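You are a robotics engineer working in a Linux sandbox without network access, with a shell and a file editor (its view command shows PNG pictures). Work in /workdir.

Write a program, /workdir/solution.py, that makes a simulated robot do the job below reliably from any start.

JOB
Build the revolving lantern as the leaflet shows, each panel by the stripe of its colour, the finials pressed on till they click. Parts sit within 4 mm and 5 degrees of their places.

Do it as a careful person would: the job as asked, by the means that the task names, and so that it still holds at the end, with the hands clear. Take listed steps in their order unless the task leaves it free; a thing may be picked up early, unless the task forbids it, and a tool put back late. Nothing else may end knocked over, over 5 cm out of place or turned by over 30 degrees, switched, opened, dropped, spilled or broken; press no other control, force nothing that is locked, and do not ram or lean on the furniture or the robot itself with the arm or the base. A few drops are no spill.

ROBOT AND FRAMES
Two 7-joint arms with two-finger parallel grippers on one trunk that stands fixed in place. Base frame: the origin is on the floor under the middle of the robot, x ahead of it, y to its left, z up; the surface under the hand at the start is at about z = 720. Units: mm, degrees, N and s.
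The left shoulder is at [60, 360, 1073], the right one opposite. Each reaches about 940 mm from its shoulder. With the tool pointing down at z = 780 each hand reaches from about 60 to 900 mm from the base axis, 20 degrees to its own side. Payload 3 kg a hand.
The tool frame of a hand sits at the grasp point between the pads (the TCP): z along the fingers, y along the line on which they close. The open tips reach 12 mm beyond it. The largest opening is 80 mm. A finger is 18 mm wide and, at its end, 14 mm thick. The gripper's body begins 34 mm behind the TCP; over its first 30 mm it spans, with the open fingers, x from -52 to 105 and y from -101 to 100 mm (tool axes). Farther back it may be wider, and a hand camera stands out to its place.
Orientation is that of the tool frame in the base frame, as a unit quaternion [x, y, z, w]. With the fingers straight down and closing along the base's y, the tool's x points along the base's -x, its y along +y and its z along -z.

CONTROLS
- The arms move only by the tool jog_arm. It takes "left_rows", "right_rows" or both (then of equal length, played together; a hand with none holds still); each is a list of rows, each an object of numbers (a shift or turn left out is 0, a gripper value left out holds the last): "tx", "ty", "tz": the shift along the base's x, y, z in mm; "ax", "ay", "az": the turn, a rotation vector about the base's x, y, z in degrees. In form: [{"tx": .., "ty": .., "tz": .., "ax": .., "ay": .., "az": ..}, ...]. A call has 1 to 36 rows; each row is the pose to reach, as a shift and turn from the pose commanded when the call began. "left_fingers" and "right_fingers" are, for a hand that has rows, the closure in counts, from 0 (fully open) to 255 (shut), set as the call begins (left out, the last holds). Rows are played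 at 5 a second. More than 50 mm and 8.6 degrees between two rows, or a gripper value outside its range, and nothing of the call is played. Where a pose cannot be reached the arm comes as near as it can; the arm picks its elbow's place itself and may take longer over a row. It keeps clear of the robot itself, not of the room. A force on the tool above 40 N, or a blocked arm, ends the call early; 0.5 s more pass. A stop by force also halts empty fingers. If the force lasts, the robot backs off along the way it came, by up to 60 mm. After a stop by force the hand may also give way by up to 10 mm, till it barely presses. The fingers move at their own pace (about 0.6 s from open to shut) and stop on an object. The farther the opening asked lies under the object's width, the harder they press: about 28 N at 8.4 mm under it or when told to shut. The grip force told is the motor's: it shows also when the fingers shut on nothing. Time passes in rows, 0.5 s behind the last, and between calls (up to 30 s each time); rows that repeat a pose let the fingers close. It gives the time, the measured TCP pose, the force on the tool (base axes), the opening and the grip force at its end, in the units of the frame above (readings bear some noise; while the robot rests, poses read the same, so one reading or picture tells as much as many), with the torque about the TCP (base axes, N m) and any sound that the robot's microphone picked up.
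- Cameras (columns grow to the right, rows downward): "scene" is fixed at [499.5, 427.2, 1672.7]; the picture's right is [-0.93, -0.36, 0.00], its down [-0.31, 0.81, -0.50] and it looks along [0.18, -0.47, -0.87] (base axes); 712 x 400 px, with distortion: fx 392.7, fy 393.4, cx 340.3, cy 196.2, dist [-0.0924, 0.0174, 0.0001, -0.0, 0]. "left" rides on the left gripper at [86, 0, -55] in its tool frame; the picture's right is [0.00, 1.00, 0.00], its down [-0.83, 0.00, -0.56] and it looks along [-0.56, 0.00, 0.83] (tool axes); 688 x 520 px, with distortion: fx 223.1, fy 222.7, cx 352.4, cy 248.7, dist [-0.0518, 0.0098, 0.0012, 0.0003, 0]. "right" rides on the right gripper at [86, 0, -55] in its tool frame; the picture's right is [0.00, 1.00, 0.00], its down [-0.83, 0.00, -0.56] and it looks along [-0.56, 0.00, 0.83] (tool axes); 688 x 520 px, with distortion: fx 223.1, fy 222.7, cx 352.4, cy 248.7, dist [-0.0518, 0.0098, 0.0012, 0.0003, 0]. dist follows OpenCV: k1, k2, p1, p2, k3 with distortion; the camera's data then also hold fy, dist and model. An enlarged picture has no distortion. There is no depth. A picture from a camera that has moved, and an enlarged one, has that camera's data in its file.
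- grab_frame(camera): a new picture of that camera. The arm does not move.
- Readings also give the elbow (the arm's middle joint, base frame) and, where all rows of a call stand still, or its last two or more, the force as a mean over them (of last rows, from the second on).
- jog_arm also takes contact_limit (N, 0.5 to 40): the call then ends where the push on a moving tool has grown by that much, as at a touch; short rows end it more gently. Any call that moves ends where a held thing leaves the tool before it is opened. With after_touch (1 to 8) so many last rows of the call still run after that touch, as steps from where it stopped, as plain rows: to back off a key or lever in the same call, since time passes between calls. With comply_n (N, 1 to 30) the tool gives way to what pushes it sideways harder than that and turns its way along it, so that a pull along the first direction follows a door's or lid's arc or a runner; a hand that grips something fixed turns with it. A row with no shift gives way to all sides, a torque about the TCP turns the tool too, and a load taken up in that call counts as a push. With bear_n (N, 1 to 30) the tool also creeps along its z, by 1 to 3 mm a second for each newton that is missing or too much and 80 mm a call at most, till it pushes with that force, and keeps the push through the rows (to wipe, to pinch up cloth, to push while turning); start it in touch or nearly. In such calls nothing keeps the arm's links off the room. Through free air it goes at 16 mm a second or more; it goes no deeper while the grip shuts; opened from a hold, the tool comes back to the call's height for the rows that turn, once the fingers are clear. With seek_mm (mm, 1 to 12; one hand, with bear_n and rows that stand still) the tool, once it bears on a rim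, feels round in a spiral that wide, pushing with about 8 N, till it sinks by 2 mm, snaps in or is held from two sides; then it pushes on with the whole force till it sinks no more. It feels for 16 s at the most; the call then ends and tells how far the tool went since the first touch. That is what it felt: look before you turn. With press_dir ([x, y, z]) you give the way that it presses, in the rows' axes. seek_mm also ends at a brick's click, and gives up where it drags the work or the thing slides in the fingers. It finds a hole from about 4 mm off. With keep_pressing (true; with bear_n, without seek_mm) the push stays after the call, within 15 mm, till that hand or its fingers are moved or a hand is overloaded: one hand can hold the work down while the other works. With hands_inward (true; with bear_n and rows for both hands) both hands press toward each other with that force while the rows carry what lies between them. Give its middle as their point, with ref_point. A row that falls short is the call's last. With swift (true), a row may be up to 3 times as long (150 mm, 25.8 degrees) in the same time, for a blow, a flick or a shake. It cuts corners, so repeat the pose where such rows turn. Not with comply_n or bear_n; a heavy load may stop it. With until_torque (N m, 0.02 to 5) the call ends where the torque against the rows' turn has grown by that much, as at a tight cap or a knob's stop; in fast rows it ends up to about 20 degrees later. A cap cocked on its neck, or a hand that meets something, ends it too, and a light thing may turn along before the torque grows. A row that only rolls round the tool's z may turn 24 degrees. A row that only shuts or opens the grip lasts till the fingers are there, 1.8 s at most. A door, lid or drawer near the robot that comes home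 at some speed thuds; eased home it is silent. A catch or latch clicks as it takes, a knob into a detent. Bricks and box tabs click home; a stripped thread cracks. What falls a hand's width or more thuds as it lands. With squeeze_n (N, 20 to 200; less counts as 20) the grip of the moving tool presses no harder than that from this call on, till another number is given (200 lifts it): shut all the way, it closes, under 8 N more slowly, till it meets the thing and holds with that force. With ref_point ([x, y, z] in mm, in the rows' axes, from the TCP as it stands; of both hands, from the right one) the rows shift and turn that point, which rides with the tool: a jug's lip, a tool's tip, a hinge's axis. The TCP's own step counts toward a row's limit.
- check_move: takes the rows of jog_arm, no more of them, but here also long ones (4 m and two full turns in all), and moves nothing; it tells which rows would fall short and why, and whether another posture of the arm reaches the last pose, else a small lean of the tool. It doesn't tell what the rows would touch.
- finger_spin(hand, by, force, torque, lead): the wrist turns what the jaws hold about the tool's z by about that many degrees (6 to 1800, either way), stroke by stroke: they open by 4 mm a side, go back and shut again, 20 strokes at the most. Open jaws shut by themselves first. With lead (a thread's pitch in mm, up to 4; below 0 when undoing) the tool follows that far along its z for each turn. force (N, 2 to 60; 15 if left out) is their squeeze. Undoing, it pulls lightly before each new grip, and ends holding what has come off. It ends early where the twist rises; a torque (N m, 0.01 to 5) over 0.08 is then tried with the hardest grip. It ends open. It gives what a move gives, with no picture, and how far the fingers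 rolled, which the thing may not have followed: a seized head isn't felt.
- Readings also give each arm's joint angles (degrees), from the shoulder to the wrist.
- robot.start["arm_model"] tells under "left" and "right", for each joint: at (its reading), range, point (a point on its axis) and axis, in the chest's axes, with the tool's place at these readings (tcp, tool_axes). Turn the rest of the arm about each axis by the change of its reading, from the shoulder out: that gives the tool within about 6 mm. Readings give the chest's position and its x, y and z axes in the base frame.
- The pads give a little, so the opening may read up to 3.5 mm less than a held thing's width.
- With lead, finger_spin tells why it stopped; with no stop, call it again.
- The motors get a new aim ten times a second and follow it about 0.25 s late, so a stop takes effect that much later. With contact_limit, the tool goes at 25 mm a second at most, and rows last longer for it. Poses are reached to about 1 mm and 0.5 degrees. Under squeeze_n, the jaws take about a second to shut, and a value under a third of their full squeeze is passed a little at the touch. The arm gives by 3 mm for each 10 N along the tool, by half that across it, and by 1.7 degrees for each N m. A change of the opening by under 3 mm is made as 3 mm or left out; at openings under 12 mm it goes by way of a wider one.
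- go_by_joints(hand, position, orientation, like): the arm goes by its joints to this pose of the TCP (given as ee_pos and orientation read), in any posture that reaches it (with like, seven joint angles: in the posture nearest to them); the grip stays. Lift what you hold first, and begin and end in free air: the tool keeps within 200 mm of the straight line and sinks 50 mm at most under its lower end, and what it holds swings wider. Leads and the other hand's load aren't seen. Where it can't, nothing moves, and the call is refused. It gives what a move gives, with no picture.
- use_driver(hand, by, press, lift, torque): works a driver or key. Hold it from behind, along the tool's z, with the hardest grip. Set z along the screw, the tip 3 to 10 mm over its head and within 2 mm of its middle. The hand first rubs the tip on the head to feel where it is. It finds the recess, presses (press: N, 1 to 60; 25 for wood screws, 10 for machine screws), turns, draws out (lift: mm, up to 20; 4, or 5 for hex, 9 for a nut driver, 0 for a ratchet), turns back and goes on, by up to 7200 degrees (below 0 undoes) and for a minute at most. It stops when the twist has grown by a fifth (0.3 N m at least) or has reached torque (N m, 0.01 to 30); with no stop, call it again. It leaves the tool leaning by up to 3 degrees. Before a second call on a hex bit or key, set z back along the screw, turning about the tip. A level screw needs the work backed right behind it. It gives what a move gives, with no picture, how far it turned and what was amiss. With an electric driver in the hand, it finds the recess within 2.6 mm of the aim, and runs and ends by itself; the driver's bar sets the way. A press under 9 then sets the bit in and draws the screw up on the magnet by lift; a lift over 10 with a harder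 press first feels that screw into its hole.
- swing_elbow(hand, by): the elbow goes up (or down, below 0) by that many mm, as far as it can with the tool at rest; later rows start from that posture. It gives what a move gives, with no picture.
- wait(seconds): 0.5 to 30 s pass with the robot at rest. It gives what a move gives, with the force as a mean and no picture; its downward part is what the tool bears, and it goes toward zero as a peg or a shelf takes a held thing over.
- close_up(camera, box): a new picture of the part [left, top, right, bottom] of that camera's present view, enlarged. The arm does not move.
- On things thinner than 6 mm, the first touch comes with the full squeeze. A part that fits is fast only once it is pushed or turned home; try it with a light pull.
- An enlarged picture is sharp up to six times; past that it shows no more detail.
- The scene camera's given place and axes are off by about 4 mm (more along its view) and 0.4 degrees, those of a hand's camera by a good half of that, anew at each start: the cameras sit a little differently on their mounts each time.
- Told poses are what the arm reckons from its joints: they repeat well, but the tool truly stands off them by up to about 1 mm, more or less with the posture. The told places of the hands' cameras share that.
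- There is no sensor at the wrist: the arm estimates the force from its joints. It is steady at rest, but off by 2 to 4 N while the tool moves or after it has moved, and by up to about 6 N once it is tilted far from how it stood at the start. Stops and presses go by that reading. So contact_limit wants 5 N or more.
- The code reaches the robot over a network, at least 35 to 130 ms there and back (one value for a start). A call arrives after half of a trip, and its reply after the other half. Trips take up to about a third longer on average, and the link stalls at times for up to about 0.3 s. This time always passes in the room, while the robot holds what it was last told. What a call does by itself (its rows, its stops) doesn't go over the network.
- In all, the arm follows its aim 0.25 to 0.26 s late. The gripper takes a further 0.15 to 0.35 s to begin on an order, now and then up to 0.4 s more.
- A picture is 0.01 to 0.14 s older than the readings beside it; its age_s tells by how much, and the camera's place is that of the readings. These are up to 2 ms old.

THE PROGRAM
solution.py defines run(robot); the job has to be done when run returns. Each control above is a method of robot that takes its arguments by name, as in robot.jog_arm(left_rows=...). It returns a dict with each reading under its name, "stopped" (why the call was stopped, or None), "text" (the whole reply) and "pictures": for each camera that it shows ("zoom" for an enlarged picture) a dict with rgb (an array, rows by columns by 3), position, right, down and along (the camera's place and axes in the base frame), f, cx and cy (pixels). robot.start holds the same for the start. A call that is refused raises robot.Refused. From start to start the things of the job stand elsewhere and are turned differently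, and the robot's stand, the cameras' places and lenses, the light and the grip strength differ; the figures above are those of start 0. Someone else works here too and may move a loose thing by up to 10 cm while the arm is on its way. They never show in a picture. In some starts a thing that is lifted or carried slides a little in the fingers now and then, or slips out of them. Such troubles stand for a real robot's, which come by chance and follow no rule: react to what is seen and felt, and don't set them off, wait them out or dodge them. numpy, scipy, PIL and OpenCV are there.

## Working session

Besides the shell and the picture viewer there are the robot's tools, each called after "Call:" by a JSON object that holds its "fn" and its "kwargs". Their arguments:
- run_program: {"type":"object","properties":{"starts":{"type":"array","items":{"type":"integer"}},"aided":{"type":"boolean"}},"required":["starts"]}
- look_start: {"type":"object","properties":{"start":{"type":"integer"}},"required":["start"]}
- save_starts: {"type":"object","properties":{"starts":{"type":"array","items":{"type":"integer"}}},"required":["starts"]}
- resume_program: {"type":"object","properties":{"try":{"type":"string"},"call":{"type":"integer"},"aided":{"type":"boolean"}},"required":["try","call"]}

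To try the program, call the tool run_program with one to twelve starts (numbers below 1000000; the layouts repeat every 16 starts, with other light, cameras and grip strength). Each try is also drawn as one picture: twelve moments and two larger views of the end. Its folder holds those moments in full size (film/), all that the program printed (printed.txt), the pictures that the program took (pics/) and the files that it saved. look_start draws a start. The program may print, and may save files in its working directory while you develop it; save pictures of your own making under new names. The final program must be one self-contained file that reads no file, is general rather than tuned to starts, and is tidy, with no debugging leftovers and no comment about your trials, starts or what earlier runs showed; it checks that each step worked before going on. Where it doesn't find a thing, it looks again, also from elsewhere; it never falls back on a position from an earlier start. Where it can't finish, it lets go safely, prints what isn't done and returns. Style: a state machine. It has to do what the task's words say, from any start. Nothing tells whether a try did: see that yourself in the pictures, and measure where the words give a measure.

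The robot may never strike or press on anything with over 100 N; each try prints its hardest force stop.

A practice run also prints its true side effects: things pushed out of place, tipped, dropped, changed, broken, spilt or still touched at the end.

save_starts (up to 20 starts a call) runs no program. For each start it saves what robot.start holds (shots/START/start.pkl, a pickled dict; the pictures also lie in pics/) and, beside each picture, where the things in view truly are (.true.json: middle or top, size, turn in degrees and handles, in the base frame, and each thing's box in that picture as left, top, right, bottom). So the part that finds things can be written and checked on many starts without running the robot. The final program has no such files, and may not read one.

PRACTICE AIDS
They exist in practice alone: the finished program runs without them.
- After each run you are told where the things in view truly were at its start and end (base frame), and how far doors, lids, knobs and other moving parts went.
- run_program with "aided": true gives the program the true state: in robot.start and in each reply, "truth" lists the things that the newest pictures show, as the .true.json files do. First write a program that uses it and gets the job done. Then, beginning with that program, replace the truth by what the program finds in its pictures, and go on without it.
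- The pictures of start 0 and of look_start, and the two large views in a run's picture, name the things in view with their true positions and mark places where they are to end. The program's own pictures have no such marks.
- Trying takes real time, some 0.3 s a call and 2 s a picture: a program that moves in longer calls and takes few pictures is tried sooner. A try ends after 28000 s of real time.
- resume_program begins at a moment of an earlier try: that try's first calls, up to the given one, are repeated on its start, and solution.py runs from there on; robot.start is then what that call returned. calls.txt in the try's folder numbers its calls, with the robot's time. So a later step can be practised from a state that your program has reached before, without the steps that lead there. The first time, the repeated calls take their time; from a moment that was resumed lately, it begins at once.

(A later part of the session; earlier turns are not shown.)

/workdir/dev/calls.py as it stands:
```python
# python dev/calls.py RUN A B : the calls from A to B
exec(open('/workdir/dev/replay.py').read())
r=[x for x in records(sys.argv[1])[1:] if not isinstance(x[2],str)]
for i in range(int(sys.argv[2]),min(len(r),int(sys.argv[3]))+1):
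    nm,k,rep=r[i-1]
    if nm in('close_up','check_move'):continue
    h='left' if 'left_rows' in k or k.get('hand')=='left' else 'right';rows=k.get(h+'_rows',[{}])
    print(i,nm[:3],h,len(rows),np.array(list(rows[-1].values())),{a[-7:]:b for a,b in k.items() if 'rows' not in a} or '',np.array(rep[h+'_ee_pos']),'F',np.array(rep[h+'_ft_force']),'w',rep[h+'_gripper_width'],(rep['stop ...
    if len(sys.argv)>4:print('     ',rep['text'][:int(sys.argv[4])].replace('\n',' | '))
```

View /workdir/runs/025_start57/film.png

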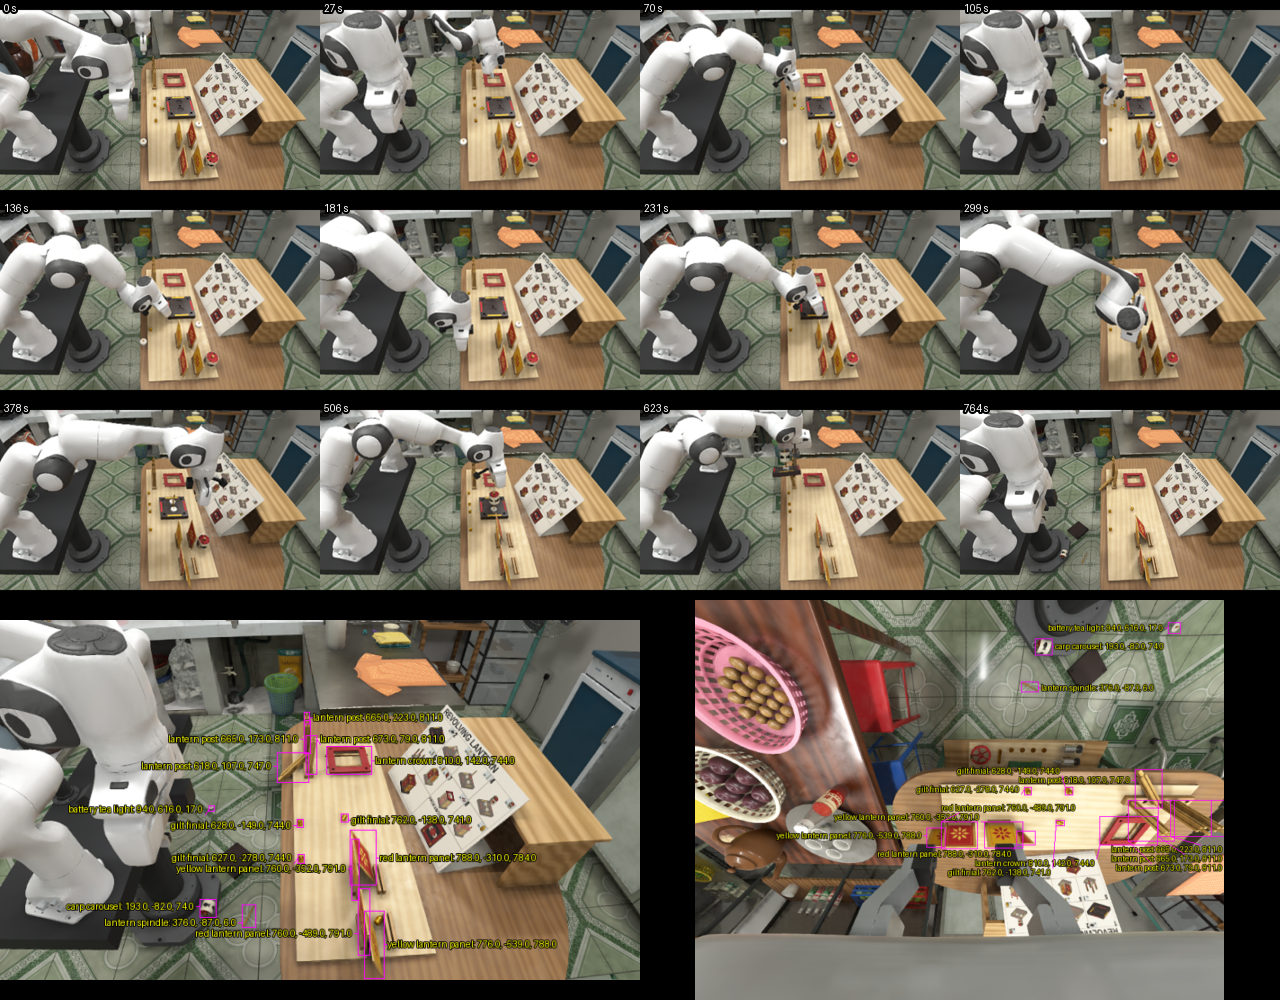

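```bash
cd /workdir; python dev/calls.py 025_start57 319 368 | cut -c1-220; python - <<'E'
import cv2,numpy as np
ims=[cv2.imread(f'runs/025_start57/ov/{n}_gauge.jpg') for n in(337,348,362)]
cv2.imwrite('/tmp/a.png',cv2.resize(np.vstack(ims),None,fx=.8,fy=.8))
E
```

```text
319 jog right 1 [0. 0. 0. 0. 0. 0.] {'fingers': 255} [665.8 120.7 861.2] F [-1.2  0.9  2.9] w 18.7  
320 jog right 5 [ 0. -0. 40.  0.  0.  0.] {'t_limit': 14.0} [665.5 120.7 901.8] F [-0.5  0.9 -0.3] w 18.4  
321 jog right 19 [ 159.1 -193.7    0.8    0.1   -0.1  -89.4]  [825.5 -72.5 906.9] F [-2.1  4.1  9. ] w 18.4  
322 jog right 2 [-0.9 -0.7 -4.6 -0.2  0.3 -0.1]  [825.  -72.3 906.9] F [-2.3  3.3 14.7] w 18.4  
323 jog right 2 [-0.4 -0.9 -4.6 -0.   0.4  0.4]  [825.1 -72.5 906.8] F [-2.   3.2 20.8] w 18.4  
324 jog right 2 [-0.5 -0.7 -4.5 -0.   0.3 -0.2]  [825.9 -73.9 906.7] F [-3.3  3.3 24.4] w 18.4  
325 jog right 2 [ 0.  0. 10.  0.  0.  0.] {'t_limit': 14.0} [824.4 -74.  906.8] F [-0.8  4.5 11.2] w 18.4  
326 jog right 2 [ 0.2  0.8 -4.5  0.1 -0.5 -0.2]  [824.4 -73.2 906.6] F [-1.6  3.2 16.8] w 18.4  
327 jog right 2 [ 0.2  0.  -4.3  0.2 -0.  -0.1]  [825.3 -72.8 906.6] F [-0.8  2.3 25.1] w 18.4  
328 jog right 2 [-0.7 -0.4 -4.3 -0.4  0.5  0.3]  [825.7 -72.9 906.5] F [-0.9  2.3 28.8] w 18.4  
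329 jog right 2 [-1.1 -0.3 -4.2 -0.4  0.2 -0.2]  [825.3 -72.5 906.1] F [-0.7  1.8 33.8] w 18.4  
330 jog right 2 [ 0.  0. 10.  0.  0.  0.] {'t_limit': 14.0} [823.8 -72.8 906. ] F [ 0.3  3.2 21.2] w 18.4  
331 jog right 15 [ 1.8 -1.4 -3.7  0.4  0.  90.2]  [825.  -76.2 905.2] F [-3.   3.2 24.2] w 18.4  
332 jog right 2 [ 0.6  2.  -2.9  0.4  1.   0. ]  [825.9 -74.6 904.9] F [-0.8  1.3 29. ] w 18.4  
333 jog left 22 [ 291.2 -408.4 -119.7   90.   -13.3 -140.1]  [ 710.6   61.2 1000.9] F [4.4 2.4 2. ] w 23.5  
334 jog left 10 [ -69.4 -136.6 -182.9   15.5    1.6  -36. ]  [641.7 -74.6 818.3] F [0.4 1.6 2.7] w 23.5  
338 jog right 3 [ 0.1  1.4 -1.5  0.9 -1.2 -1.8]  [827.  -72.9 904.2] F [-2.   2.4 29. ] w 18.4  
339 jog right 4 [ -0.6   0.4 -10.5   0.    0.    0. ] {'t_limit': 7.0} [828.2 -72.8 901.2] F [0.1 1.8 0.4] w 18.4 row 3 (right hand): the force on the tool changed 
342 jog right 3 [-1.7  0.6 -1.4  1.6  0.8  1.5]  [826.3 -71.7 900.4] F [ 0.4  1.4 -0.1] w 18.4  
343 jog right 4 [  0.5  -1.1 -10.8   0.    0.    0. ] {'t_limit': 7.0} [826.5 -72.8 889.7] F [-0.8  2.4  0.2] w 18.4  
344 jog right 2 [ 0.1 -0.2 -1.3  0.   0.   0. ]  [826.7 -73.5 889. ] F [0.1 2.4 0.6] w 18.4  
345 jog right 2 [-0.1  0.1 -1.8  0.   0.   0. ]  [826.4 -73.1 887.5] F [0.4 1.4 2. ] w 18.4  
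346 jog right 6 [ 0.2  0.1 -6.4  0.   0.   0. ] {'t_limit': 7.0} [826.4 -72.7 880.3] F [-1.6  1.7  1.1] w 18.4  
349 jog right 2 [-0.2  0.4 -7.1  0.   0.   0. ] {'t_limit': 9.0} [826.7 -72.4 879.7] F [-1.   2.1  1.9] w 18.4 row 2 (right hand): the force on the tool changed 
350 jog right 1 [0. 0. 2. 0. 0. 0.] {'t_limit': 14.0} [826.6 -72.9 881.2] F [-1.   3.8 -0.3] w 18.4  
353 jog right 2 [-0.4  1.3 -0.  -0.3 -0.   2.8] {'t_limit': 7.0} [826.5 -72.  881.5] F [-0.1  0.6  0.2] w 18.4  
354 jog right 3 [ 0.2  1.  -8.4  0.   0.   0. ] {'t_limit': 12.0} [826.8 -71.8 879.5] F [-1.6 -0.4 10. ] w 18.4  
355 jog right 1 [0. 0. 2. 0. 0. 0.] {'t_limit': 14.0} [826.9 -71.6 879.5] F [-1.3 -0.4  8.5] w 18.4  
358 jog right 2 [-1.2 -0.   0.   0.2 -0.2  2.1] {'t_limit': 10.0} [825.8 -71.8 879.4] F [-2.3  0.   7.2] w 18.4  
359 jog right 2 [-0.4 -0.5 -6.9  0.   0.   0. ] {'t_limit': 15.0} [825.8 -71.8 879.4] F [-2.5 -0.7 16.7] w 18.4  
360 jog right 1 [0. 0. 2. 0. 0. 0.] {'t_limit': 14.0} [825.9 -71.8 879.4] F [-2.9 -0.8 15.2] w 18.4  
363 jog right 2 [-0.7  0.7 -0.  -0.  -0.   2. ] {'t_limit': 13.0} [825.7 -71.7 879.4] F [-2.4  0.6 12.4] w 18.4  
364 jog right 3 [ 0.   0.  22.9  0.   0.   0. ] {'t_limit': 14.0} [824.5 -69.8 890.8] F [-1.7  2.2 -5.8] w 18.4  
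365 jog left 26 [-124.2  555.2  309.6  -80.6    5.1  149.2]  [ 517.7  479.7 1127.6] F [0.9 0.6 0.5] w 23.5  
366 jog left 6 [-98.  -10.5  -7.5 -27.4  -1.2  25.9]  [ 419.7  469.9 1120. ] F [ 1.5  0.1 -0.9] w 23.5  
367 jog right 14 [-159.   190.3   10.7   -2.7    0.9   -6.9]  [ 669.7  122.2 1012.1] F [-0.5 -1.9  3.3] w 18.4 row 13 (right hand): the force on the tool passed 
368 jog right 2 [ 0.  0. 10.  0.  0.  0.] {'t_limit': 14.0} [ 669.4  121.9 1015.9] F [-0.5 -2.  -4.3] w 18.4  
```

View /tmp/a.png

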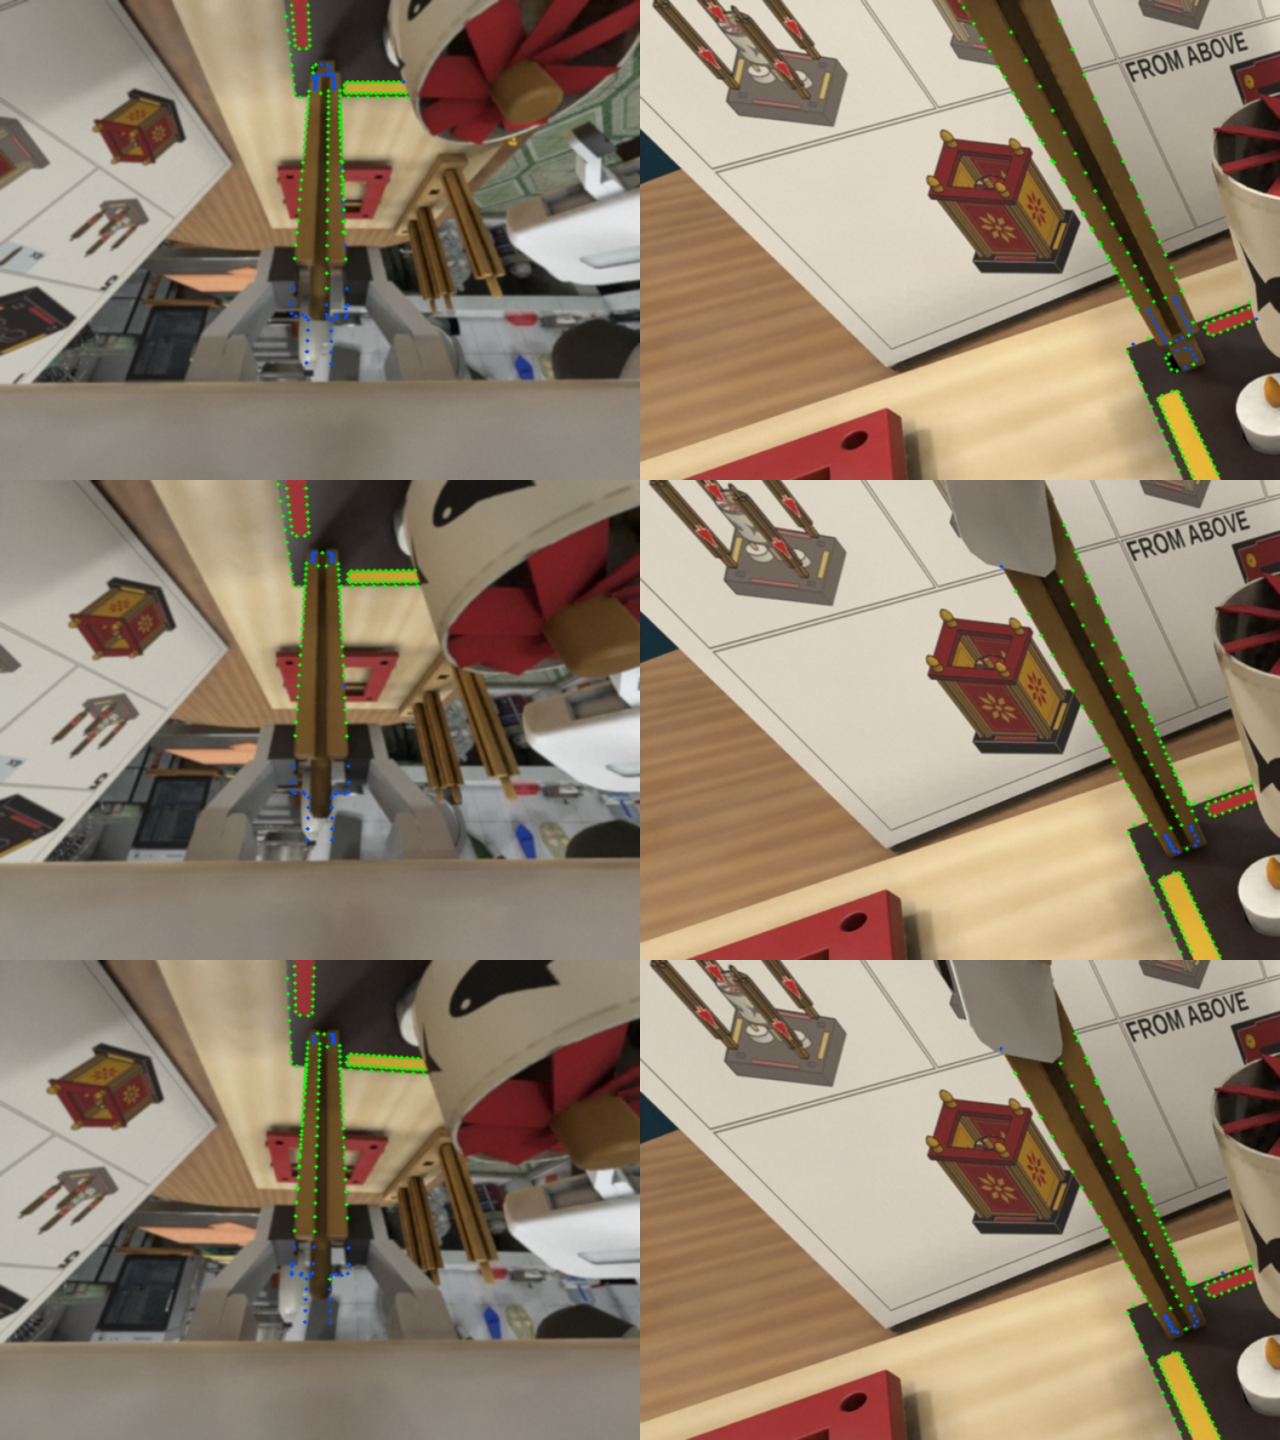

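```bash
cd /workdir; awk '/task post/{f=1} f' runs/025_start67/log.txt | awk '/task (red|yellow)/{f=1} f' | cut -c1-170 | head -120
```

```text
#366 task red panel [ -31.7 -175.2   54.9] tilt 18 right c13.8 to [16.2 -0.3 37.9] tilt 0 z [ 2.8 -3.5 -8.9] [ 0.   3.4 -9.4] t=702 real=1366 cpu=207
#368 elbow by 21.24 left 3.48
#370 confirm quality 0.78 moved [-0.6 -1.2 -0.5]
#372 grip width 2.50 off [-0.1  0.4  0.5]
#379 gauge q 0.77 fq 0.76 own [ 0.6 -0.6 -2.2  0.4 -0.1  0.1] whole [-0.7  0.1  0.1  0.1]
#383 gauge q 0.74 fq 0.77 own [ 1.1 -0.2  0.1 -0.2 -0.3  0.1] whole [0.1 0.4 0.3 0.2]
#386 lined off [-0.3  0.5  1. ] turn [0.5 0.  0.2]
#389 gauge q 0.72 fq 0.75 own [ 0.4  0.2  0.   0.1 -0.   0.1] whole [0.5 0.4 0.1 0.1]
#389 enter depth 4.74 F [1.3 0.1 2.7]
#391 lower left [-0.2 -0.1 -0.3]
#395 gauge q 0.57 fq 0.75 own [ 1.  -1.2 -0.7  0.4 -0.9 -0. ] whole [ 0.4 -0.1  0.1 -0.1]
#395 inspect off 9.33 turned 0.83 at [60.5 -0.6 37.2]
#400 gauge q 0.75 fq 0.56 own [ -1.   10.6 -10.8   0.6  -1.    6.2] whole [0.5 4.2 0.3 0.2]
#400 inspect off 11.51 turned 6.23 at [58.2 11.7 27. ]
#400 PRINT Trouble: a red panel doesn't sit in its place.
#400 recover
#400 task yellow panel [ -48.8 -224.6   56.7] tilt 5 right c2.2 to [-42.1  62.2  28.9] tilt 0 z [ 0.9  1.7 -9.8] [ 1.7  0.  -9.8] t=778 real=1510 cpu=228
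#404 confirm quality 0.76 moved [ 0.1 -0.5  0.6]
#406 grip width 2.50 off [-0.1  0.2 -0.1]
#412 gauge q 0.71 fq 0.71 own [-0.5 -0.1 -2.2  0.2  0.4  0.1] whole [-2.   1.9 -0.5  0.2]
#416 gauge q 0.69 fq 0.65 own [ 0.2  0.4 -1.7  0.  -0.  -0. ] whole [-0.5  0.7 -1.5  0.1]
#419 lined off [-0.7  0.4  0.7] turn [ 0.3  0.1 -0. ]
#422 gauge q 0.62 fq 0.76 own [ 0.1 -0.   0.5 -0.3 -0.1 -0.2] whole [-1.   1.5 -0.7  1.6]
#422 enter depth 4.12 F [-0.4  1.1  0.8]
   #424 jog_arm stopped=stopped in row 5 (right hand): the force on the tool changed by as muc heard=None
#424 lower left [-0.  -0.   3.6]
#428 gauge q 0.72 fq 0.67 own [ 0.3 -3.8 -2.6 -0.5  0.4 -3.5] whole [0.1 1.6 0.3 3.1]
#428 inspect off 3.84 turned 5.57 at [-0.6 53.5 29.2]
#431 gauge q 0.66 fq 0.82 own [-1.3 -0.4 -1.8 -1.6 -0.9 -0.1] whole [-0.5  1.3  0.9  0.7]
#431 inspect off 3.01 turned 5.70 at [-0.7 53.9 29.8]
#431 PRINT Trouble: a yellow panel doesn't sit in its place.
#431 recover
#431 task yellow panel [-47.6  67.3  88. ] tilt 2 right c1.3 to [-46.3  69.4  27.3] tilt 0 z [ 1.9 -0.3 -9.8] [ 1.7  0.2 -9.9] t=834 real=1608 cpu=233
#434 confirm quality 0.37 moved [-1.3 -2.3 -0.4]
#436 grip width 2.30 off [ 0.6 -0.2  0.3]
#442 gauge q 0.71 fq 0.72 own [-2.5  0.5  1.2  0.2  1.1 -0. ] whole [-0.   0.7  0.3 -0. ]
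#446 gauge q 0.68 fq 0.76 own [ 0.2 -0.4 -0.3 -0.  -0.1 -0.1] whole [-0.3 -0.1  0.2  0. ]
#449 lined off [0.1 0.  1.2] turn [-0.2 -0.3 -0.3]
#452 gauge q 0.68 fq 0.78 own [-0.  -0.1  0.2 -0.   0.   0. ] whole [-0.1  0.2 -0.  -0. ]
#452 enter depth 4.56 F [0.7 1.5 0.3]
#454 lower left [ 0.  -0.7  0.7]
#458 gauge q 0.67 fq 0.80 own [-1.5  0.1 -2.5 -0.4 -0.6 -0. ] whole [-0.4  0.8 -0.1  0. ]
#458 inspect off 2.66 turned 0.23 at [-1.1 57.1 25.8]
#458 task yellow panel [ -32.2 -311.5   54.9] tilt 17 right c5.1 to [-34.5 -45.1  28.2] tilt 0 z [ 2.8  0.  -9.6] [ -0.  -0. -10.] t=882 real=1688 cpu=235
#461 confirm quality 0.50 moved [-1.1 -1.5  0. ]
#463 grip width 2.50 off [ 1.  -0.2 -0. ]
   #465 jog_arm stopped=stopped in row 18 (right hand): the held thing left the tool; the comm heard=thud
#465 PRINT Trouble: a yellow panel has slipped out of the fingers.
#465 recover
#476 find yellow panel [-27.4 -69.8 235.5] tilt 1 quality 0.00
#476 find yellow panel [-41.2 -86.   59. ] tilt 1 score 0.84 quality 0.73
#476 found yellow panel [-41.2 -86.   59. ] tilt 1 q 0.73
#484 around red panel [15.8 17.6 88. ] tilt 2 q 0.68 n 2
#484 around yellow panel [-41.9 -86.   59. ] tilt 1 q 0.62 n 2
#484 around finial [-122.  -179.8   13. ] tilt 0 q 0.85 n 2
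#484 around finial [-184.7  128.3   12.6] tilt 0 q 0.93 n 1
#484 around finial [-183.2 -161.3   12.8] tilt 1 q 0.85 n 2
#484 around finial [-183.6 -230.9   12.9] tilt 1 q 0.86 n 2
#484 task yellow panel [-41.2 -86.   59. ] tilt 1 right c3.8 to [-34.5 -45.1  28.2] tilt 0 z [ -0.1  -0.2 -10. ] [ -0.  -0. -10.] t=922 real=1758 cpu=243
#487 confirm quality 0.83 moved [-0.2  0.1 -0. ]
#489 grip width 2.30 off [-0.3  0.6  0.6]
#495 gauge q 0.72 fq 0.79 own [-0.4  0.2  0.3  0.2  0.1  0. ] whole [ 0.2 -0.6 -0.3  0.2]
#499 gauge q 0.74 fq 0.76 own [-0.2 -0.1  0.5  0.  -0.  -0.1] whole [-0.1  0.1 -0.2 -0. ]
#502 lined off [-0.2 -0.8  0.6] turn [ 0.4  0.1 -0.1]
#505 gauge q 0.74 fq 0.76 own [-0.2 -0.1  0.4  0.1 -0.   0. ] whole [ 0.1 -0.1 -0.  -0. ]
#505 enter depth 5.26 F [1.3 0.1 2. ]
#507 lower left [-0.3 -0.5  0.2]
#511 gauge q 0.68 fq 0.79 own [-1.   0.8  3.2  1.   1.2  0.1] whole [-0.6  0.1 -0.1 -0.1]
#511 inspect off 3.90 turned 1.24 at [ -2.1 -56.6  31.7]
#511 task red panel [ -49.  -361.5   56.6] tilt 5 right c2.3 to [-98.5   6.1  27.3] tilt 0 z [  0.9  -0.  -10. ] [  0.  -0. -10.] t=963 real=1823 cpu=250
#514 confirm quality 0.47 moved [ 0.5 -0.3  0.1]
#516 grip width 2.50 off [0.6 0.2 0. ]
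#523 gauge q 0.71 fq 0.77 own [-0.3  0.9 -1.5  0.2  0.4  0. ] whole [ 0.8  0.3 -0.2 -0. ]
#527 gauge q 0.70 fq 0.79 own [ 0.3 -0.1 -0.5 -0.2 -0.1 -0.1] whole [-0.  -0.2  0.1 -0. ]
#530 lined off [-0.4  0.2  1. ] turn [ 0.  -0.4 -0.2]
#533 gauge q 0.68 fq 0.77 own [0.  0.1 0.5 0.  0.  0. ] whole [ 0.1 -0.3  0.1  0. ]
#533 enter depth 5.51 F [ 2.1  1.1 -0.6]
#535 lower left [-0.1  0.4  0.3]
#539 gauge q 0.70 fq 0.77 own [-1.  -1.1  2.   0.1  0.8  0.2] whole [-0.2  0.3  0.2 -0.1]
#539 inspect off 2.49 turned 1.15 at [-59.6  -0.2  30.5]
#539 unblock
#539 PRINT Trouble: no red panel can be brought to its place.
#539 recover
#549 find red panel [16.3 17.2 86.1] tilt 0 quality 0.77
#549 found red panel [16.3 17.2 86.1] tilt 0 q 0.77
#549 unblock
#549 PRINT Trouble: no red panel can be brought to its place.
#549 recover
#558 find red panel [15.8 18.6 85.5] tilt 0 quality 0.77
#558 found red panel [15.8 18.6 85.5] tilt 0 q 0.77
#558 unblock
#558 PRINT Trouble: no red panel can be brought to its place.
#558 recover
#567 find red panel [15.8 18.5 85.6] tilt 0 quality 0.77
#567 found red panel [15.8 18.5 85.6] tilt 0 q 0.77
#567 unblock
#567 PRINT Trouble: no red panel can be brought to its place.
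#567 finish
#568 PRINT Not in place: red panel, crown, finial, finial, finial, finial.
end t=1069 real=2002 cpu=270
```

```bash
cd /workdir; python dev/calls.py 025_start67 390 400 | cut -c1-220;python dev/calls.py 025_start67 463 466 | cut -c1-220; sed -n 391,401p runs/025_start67/calls.txt | tr '\n' ';'; python - <<'E'
import cv2,numpy as np
ims=[cv2.imread(f'runs/025_start67/ov/{n}_gauge.jpg') for n in(395,400,539)]
cv2.imwrite('/tmp/a.png',cv2.resize(np.vstack(ims),None,fx=.8,fy=.8))
E
```

```text
390 jog right 25 [  0.9   0.1 -98.7   0.   -0.    0. ] {'t_limit': 9.0} [ 826.7 -100.7  885.9] F [1.3 0.3 2.8] w 2.5  
391 jog right 6 [-0.6 -0.3 -6.   0.  -0.   0. ] {'t_limit': 7.0} [ 826.2 -101.1  879.6] F [0.1 1.  2.1] w 2.5  
392 jog right 1 [ 0.  0.  0.  0. -0.  0.] {'fingers': 194} [ 826.2 -101.   879.6] F [0.2 0.8 2.2] w 19.5  
393 jog right 5 [-0.2 -0.  40.   0.  -0.   0. ] {'t_limit': 14.0} [ 826.1 -101.4  919.6] F [ 0.9 -0.2  0.6] w 19.5  
396 jog right 27 [-91.8  49.2  10.  -20.9 -38.5 -11.9]  [762.8 -84.8 906.5] F [ 24.3 -16.7 -11.4] w 19.5  
397 jog right 14 [ -35.2 -116.     6.3   44.    17.4   -0.4]  [ 720.  -185.7  919.6] F [ 0.8 -0.3  4.2] w 19.5  
398 jog right 2 [  7.6 -15.1  -6.8  -0.9   4.7  -1.3]  [ 727.8 -200.7  912.4] F [ 1.7 -0.1  3.2] w 19.5  
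463 jog right 1 [0. 0. 0. 0. 0. 0.] {'fingers': 255} [ 761.6 -373.5  837.4] F [-0.3  2.7  0.4] w 2.5  
464 jog right 5 [-11.4  -0.1  38.3   0.    0.    0. ] {'t_limit': 14.0} [ 749.3 -373.7  875.3] F [1.3 2.8 0.4] w 2.5  
465 jog right 20 [  5.5 246.9 144.2 -14.   12.8  94.9]  [ 760.8 -148.9 1019.6] F [2.1 1.7 0.4] w 0.0 row 18 (right hand): the held thing left the tool thud
466 jog right 1 [0. 0. 0. 0. 0. 0.] {'fingers': 194} [ 760.7 -149.4 1019.9] F [2.5 1.1 0.8] w 18.9  
391 751.0 s jog_arm;392 752.2 s jog_arm;393 754.4 s jog_arm;394 754.4 s close_up;395 754.5 s close_up;396 764.8 s jog_arm;397 776.7 s jog_arm;398 777.7 s jog_arm;399 777.8 s close_up;400 777.9 s close_up;401 787.1 s jog_arm;
```

View /tmp/a.png

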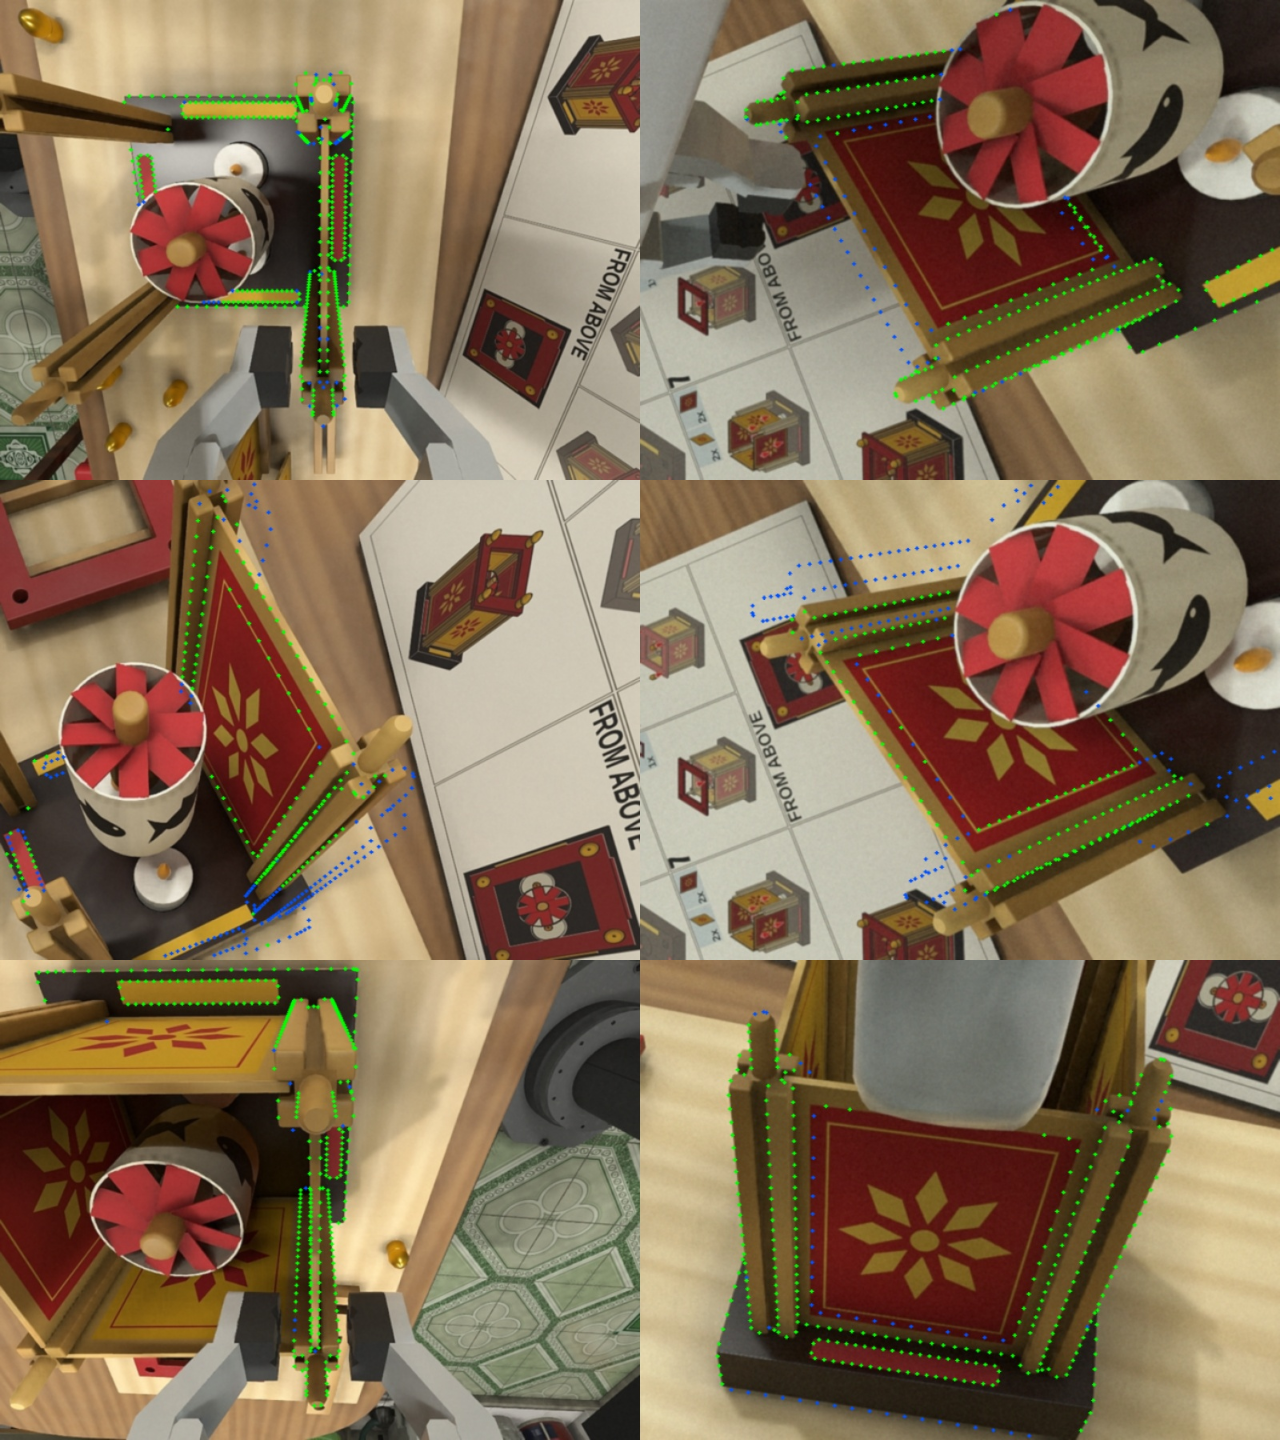

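```bash
cd /workdir && wc -l src/*.py && cat src/h_skills.py
```

```text
   206 src/a_geometry.py
   156 src/b_arm.py
   317 src/c_parts.py
   333 src/d_vision.py
   336 src/e_motion.py
   330 src/f_scene.py
   279 src/g_plan.py
   157 src/h_skills.py
   503 src/i_job.py
  2617 total
# ----------------------------------------------------------------------------------------------
# Skills: gripping, measuring a held part against its seat, steering it, and letting go.
# ----------------------------------------------------------------------------------------------
TOUCH = 7.0                # N; the push at which a guarded move ends
GIVE = 4.5                 # how far short of its aim a light touch at the end leaves the tool
PRESS = 33.0               # N; the most that a finial is pressed with
PRESS_TRAVEL = 16.0        # beyond the touch; the arm gives by so much under a firm push
PLACE_SHIFT, PLACE_TURN = 4.0, 5.0


class Builder(Planner):
    """The planner, the lantern's seats and the single moves of the work."""

    def __init__(self, robot):
        super().__init__(robot)
        self.seats = lantern_seats()

    def lantern(self):
        return [self.base] + [seat.thing for seat in self.seats if seat.thing]

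    def loose(self, kind):
        return [thing for thing in self.every(kind) if thing not in self.lantern()]

    def set_fingers(self, hand, opening):
        self.play(hand, [hand.aim], opening)

    def grip(self, hand, thing, grip, tool):
        """Comes down on a thing with open fingers and closes them on it."""
        above, opening = shifted(tool, 14 * rising(tool)), hand.opening
        self.glide(hand, [above, tool], step=8.0, contact_limit=TOUCH + 1)
        if distance(hand.pose, tool) > GIVE:
            raise Trouble(f"the fingers met something on the way to a {thing.kind.name}")
        self.set_fingers(hand, 0.0)
        self.note("grip", thing, width=hand.opening, off=hand.pose[:3, 3] - tool[:3, 3])  #dev
        if not max(0.5, grip.width - 6) < hand.opening < grip.width + 2:
            self.set_fingers(hand, opening)
            raise Trouble(f"the fingers didn't close on a {thing.kind.name}")
        hand.load, hand.hold, hand.grip_width = thing, inverse(grip.tool), hand.opening
        thing.views, thing.support, thing.sunk, thing.is_aside = [], None, 0.0, False

    def rise(self, hand, by, way=None):
        """Lifts the hand, and tells whether nothing has held it back."""
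        target = shifted(hand.aim, by * (rising(hand.aim) if way is None else way))
        return not self.glide(hand, [target], step=8.0, rest=0, contact_limit=2 * TOUCH)["stopped"]

    def let_go(self, hand, opening):
        self.set_fingers(hand, opening)
        hand.load = hand.hold = None
        self.rise(hand, PICK_RISE)

    def post_watcher(self, hand, points, lowest):
        """Brings the other hand to look at the points along the fingers' closing line.

        It leaves room for the hand to go down to the lowest pose. Gives the hands that see them."""
        watcher, path = self.other(hand), hand.arm.follow(hand.joints, [lowest])
        keep_off = hand.solids(margin=ARM_MARGIN)
        keep_off += hand.solids(lowest, path[-1], ARM_MARGIN) if path is not None else []
        top = shifted(hand.pose, 25 * UP)
        keep_off += hand.gripper(top) + [CAMERA_BODY.moved(top)] + hand.load.solids()
        aslant = 45 if hand.load.kind is FINIAL else 0

        def leaves_room():
            nearer = 8 * unit((watcher.pose - hand.pose)[:3, 3] * (1, 1, 0))
            return self.has_room(hand, shifted(lowest, nearer - PRESS_TRAVEL * UP))

        if self.face(watcher, points, heading(hand.pose[:3, 1]) + aslant, 35, 230, alone=False,
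                     suits=leaves_room, period=180 - 2 * aslant, keep_off=keep_off,
                     hidden_by=self.solids(hand.load) + hand.solids()):
            return [hand, watcher]
        self.travel(watcher, watcher.home, alone=False)
        return [hand]

    def gauge(self, thing, seat, lookers, holder=None):
        """Measures a part and the lantern around its seat in the same pictures.

        The lantern is placed as the first of the lookers reckons it. Gives the part's quality."""
        near = [guide.thing for guide in seat.guides] + self.every(CROWN) * (seat.kind is FINIAL)
        for guide in seat.guides:
            yaw = yaw_of(inverse(self.base.pose) @ guide.thing.pose)
            guide.thing.pose = self.base.pose @ guide.local @ flat_pose(0, 0, 0, np.clip(wrapped(yaw, 90), -4, 4))
        mouth = apply(seat.entry(self.base.pose), seat.kind.skin * (1, 1, 0))
        views = [self.picture(hand, np.vstack([mouth, thing.skin()]), 34) for hand in lookers]
        before, frame = self.base.pose, pose(mouth.mean(0))
        fit = Fit(views, [thing, self.base] + near, self.solids(thing, self.base, *near))
        whole = fit.free([self.base] + near + [thing] * (holder is None), (1.2, 1.2, 0.6, 0.1, 0.1, 0.5), frame)
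        plays = [fit.free([other], (0.3, 0.3, 0.3, 0.35, 0.35, 1.0 if other.kind is CROWN else 2.0))
                 for other in near]
        fit.search(whole, 3.0, [self.base] + near, views[:1])
        for view in views[1:]:
            fit.search(fit.free([view], (1.3, 1.3, 1.3, 0.08, 0.08, 0.08), frame), 4.0, [self.base] + near, [view])
        for other, play in zip(near, plays):
            fit.search(play, 4.0, [other])
        if holder:
            play, pitch = 1.5 if thing.kind.is_round else 0.6, min(2.5, thing.kind.radius / 15)
            own = fit.free([thing], (2.0, 1.0, 2.0, min(play, pitch), pitch, play), holder.pose)
        else:
            own = fit.free([thing], (1.5, 1.5, 1.5, 1.5, 1.5, 2.0), pose(thing.middle()))
        fit.search(own, 5.0, [thing])
        fit.refine()
        quality = fit.quality(thing)
        if quality < GOOD_FIT + 0.1:
            quality = fit.start_over(own, thing, (4, 1, 5, 1.5, 10, 1.5) if holder else (5, 5, 5, 4, 4, 4))
        for other in self.lantern():
            if other not in fit.things:
                other.pose = self.base.pose @ inverse(before) @ other.pose
        frame_quality = max(fit.quality(other) for other in [self.base] + near)
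        self.note("gauge", thing, views=views, things=fit.things, q=quality, fq=frame_quality, own=own.value, whole=whole.value[[0, 1, 2, 5]])  #dev
        if frame_quality < GOOD_FIT:
            raise LanternMoved("the lantern isn't where it was")
        if holder:
            holder.hold = inverse(holder.pose) @ thing.pose
        return quality

    def find_lantern(self):
        """Finds the base anew, and takes it that the parts on it have moved along."""
        before, parts = self.base.pose, self.lantern()[1:]
        hand = min(self.hands, key=lambda hand: (hand.load is not None, abs(hand.arm.shoulder[1] - before[1, 3])))
        top = self.region((-80, 80), (-80, 80), BASE_HEIGHT)
        views = self.tour([(hand, [top], azimuth, 45, 300) for azimuth in (180, 180 - 55 * hand.arm.side)])
        if not views or self.measure(self.base, views, (4, 4, 0.3, 0.05, 0.05, 2), (14.0, 5.0)) < GOOD_FIT:
            self.base.pose = before
            self.seek(self.base)
        self.base.pose, self.base.in_doubt = BASE.twin(self.base.pose, before), False
        for part in parts:
            part.pose = self.base.pose @ inverse(before) @ part.pose

    def steer(self, hand, goal, **options):
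        """Brings the held part to a pose, turning it only if its tilt or yaw is truly off."""
        thing = hand.load
        goal = thing.kind.twin(goal, thing.pose)
        if angle_between(goal, thing.pose) > 0.55:
            target = goal @ inverse(thing.pose) @ hand.aim
        else:
            target = shifted(hand.aim, goal[:3, 3] - thing.pose[:3, 3])
        return self.glide(hand, [target], **options)

    def slide(self, hand, position, **options):
        """Shifts the held part's origin to a position without turning it."""
        return self.glide(hand, [shifted(hand.aim, position - hand.load.pose[:3, 3])], **options)

    def push_down(self, hand, by):
        """Presses down by so much at most, and tells whether a click has been heard."""
        self.glide(hand, [shifted(hand.aim, -by * UP)], step=1.5, rest=2, contact_limit=PRESS)
        return "snap" in self.heard or "click" in self.heard

    def depth_in(self, thing, seat):
        """How far the highest point of a part's underside is past its seat's entry."""
        underside = apply(thing.pose, thing.kind.skin * (1, 1, 0))
        return seat.entry(self.base.pose)[2, 3] - underside[:, 2].max()

    def misfit(self, seat, thing):
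        """How far a part is from its place: in mm at its middle, and in degrees."""
        place = seat.kind.twin(self.base.pose @ seat.local, thing.pose)
        return (float(np.linalg.norm(apply(place, seat.kind.middle) - thing.middle())),
                angle_between(place, thing.pose))
```

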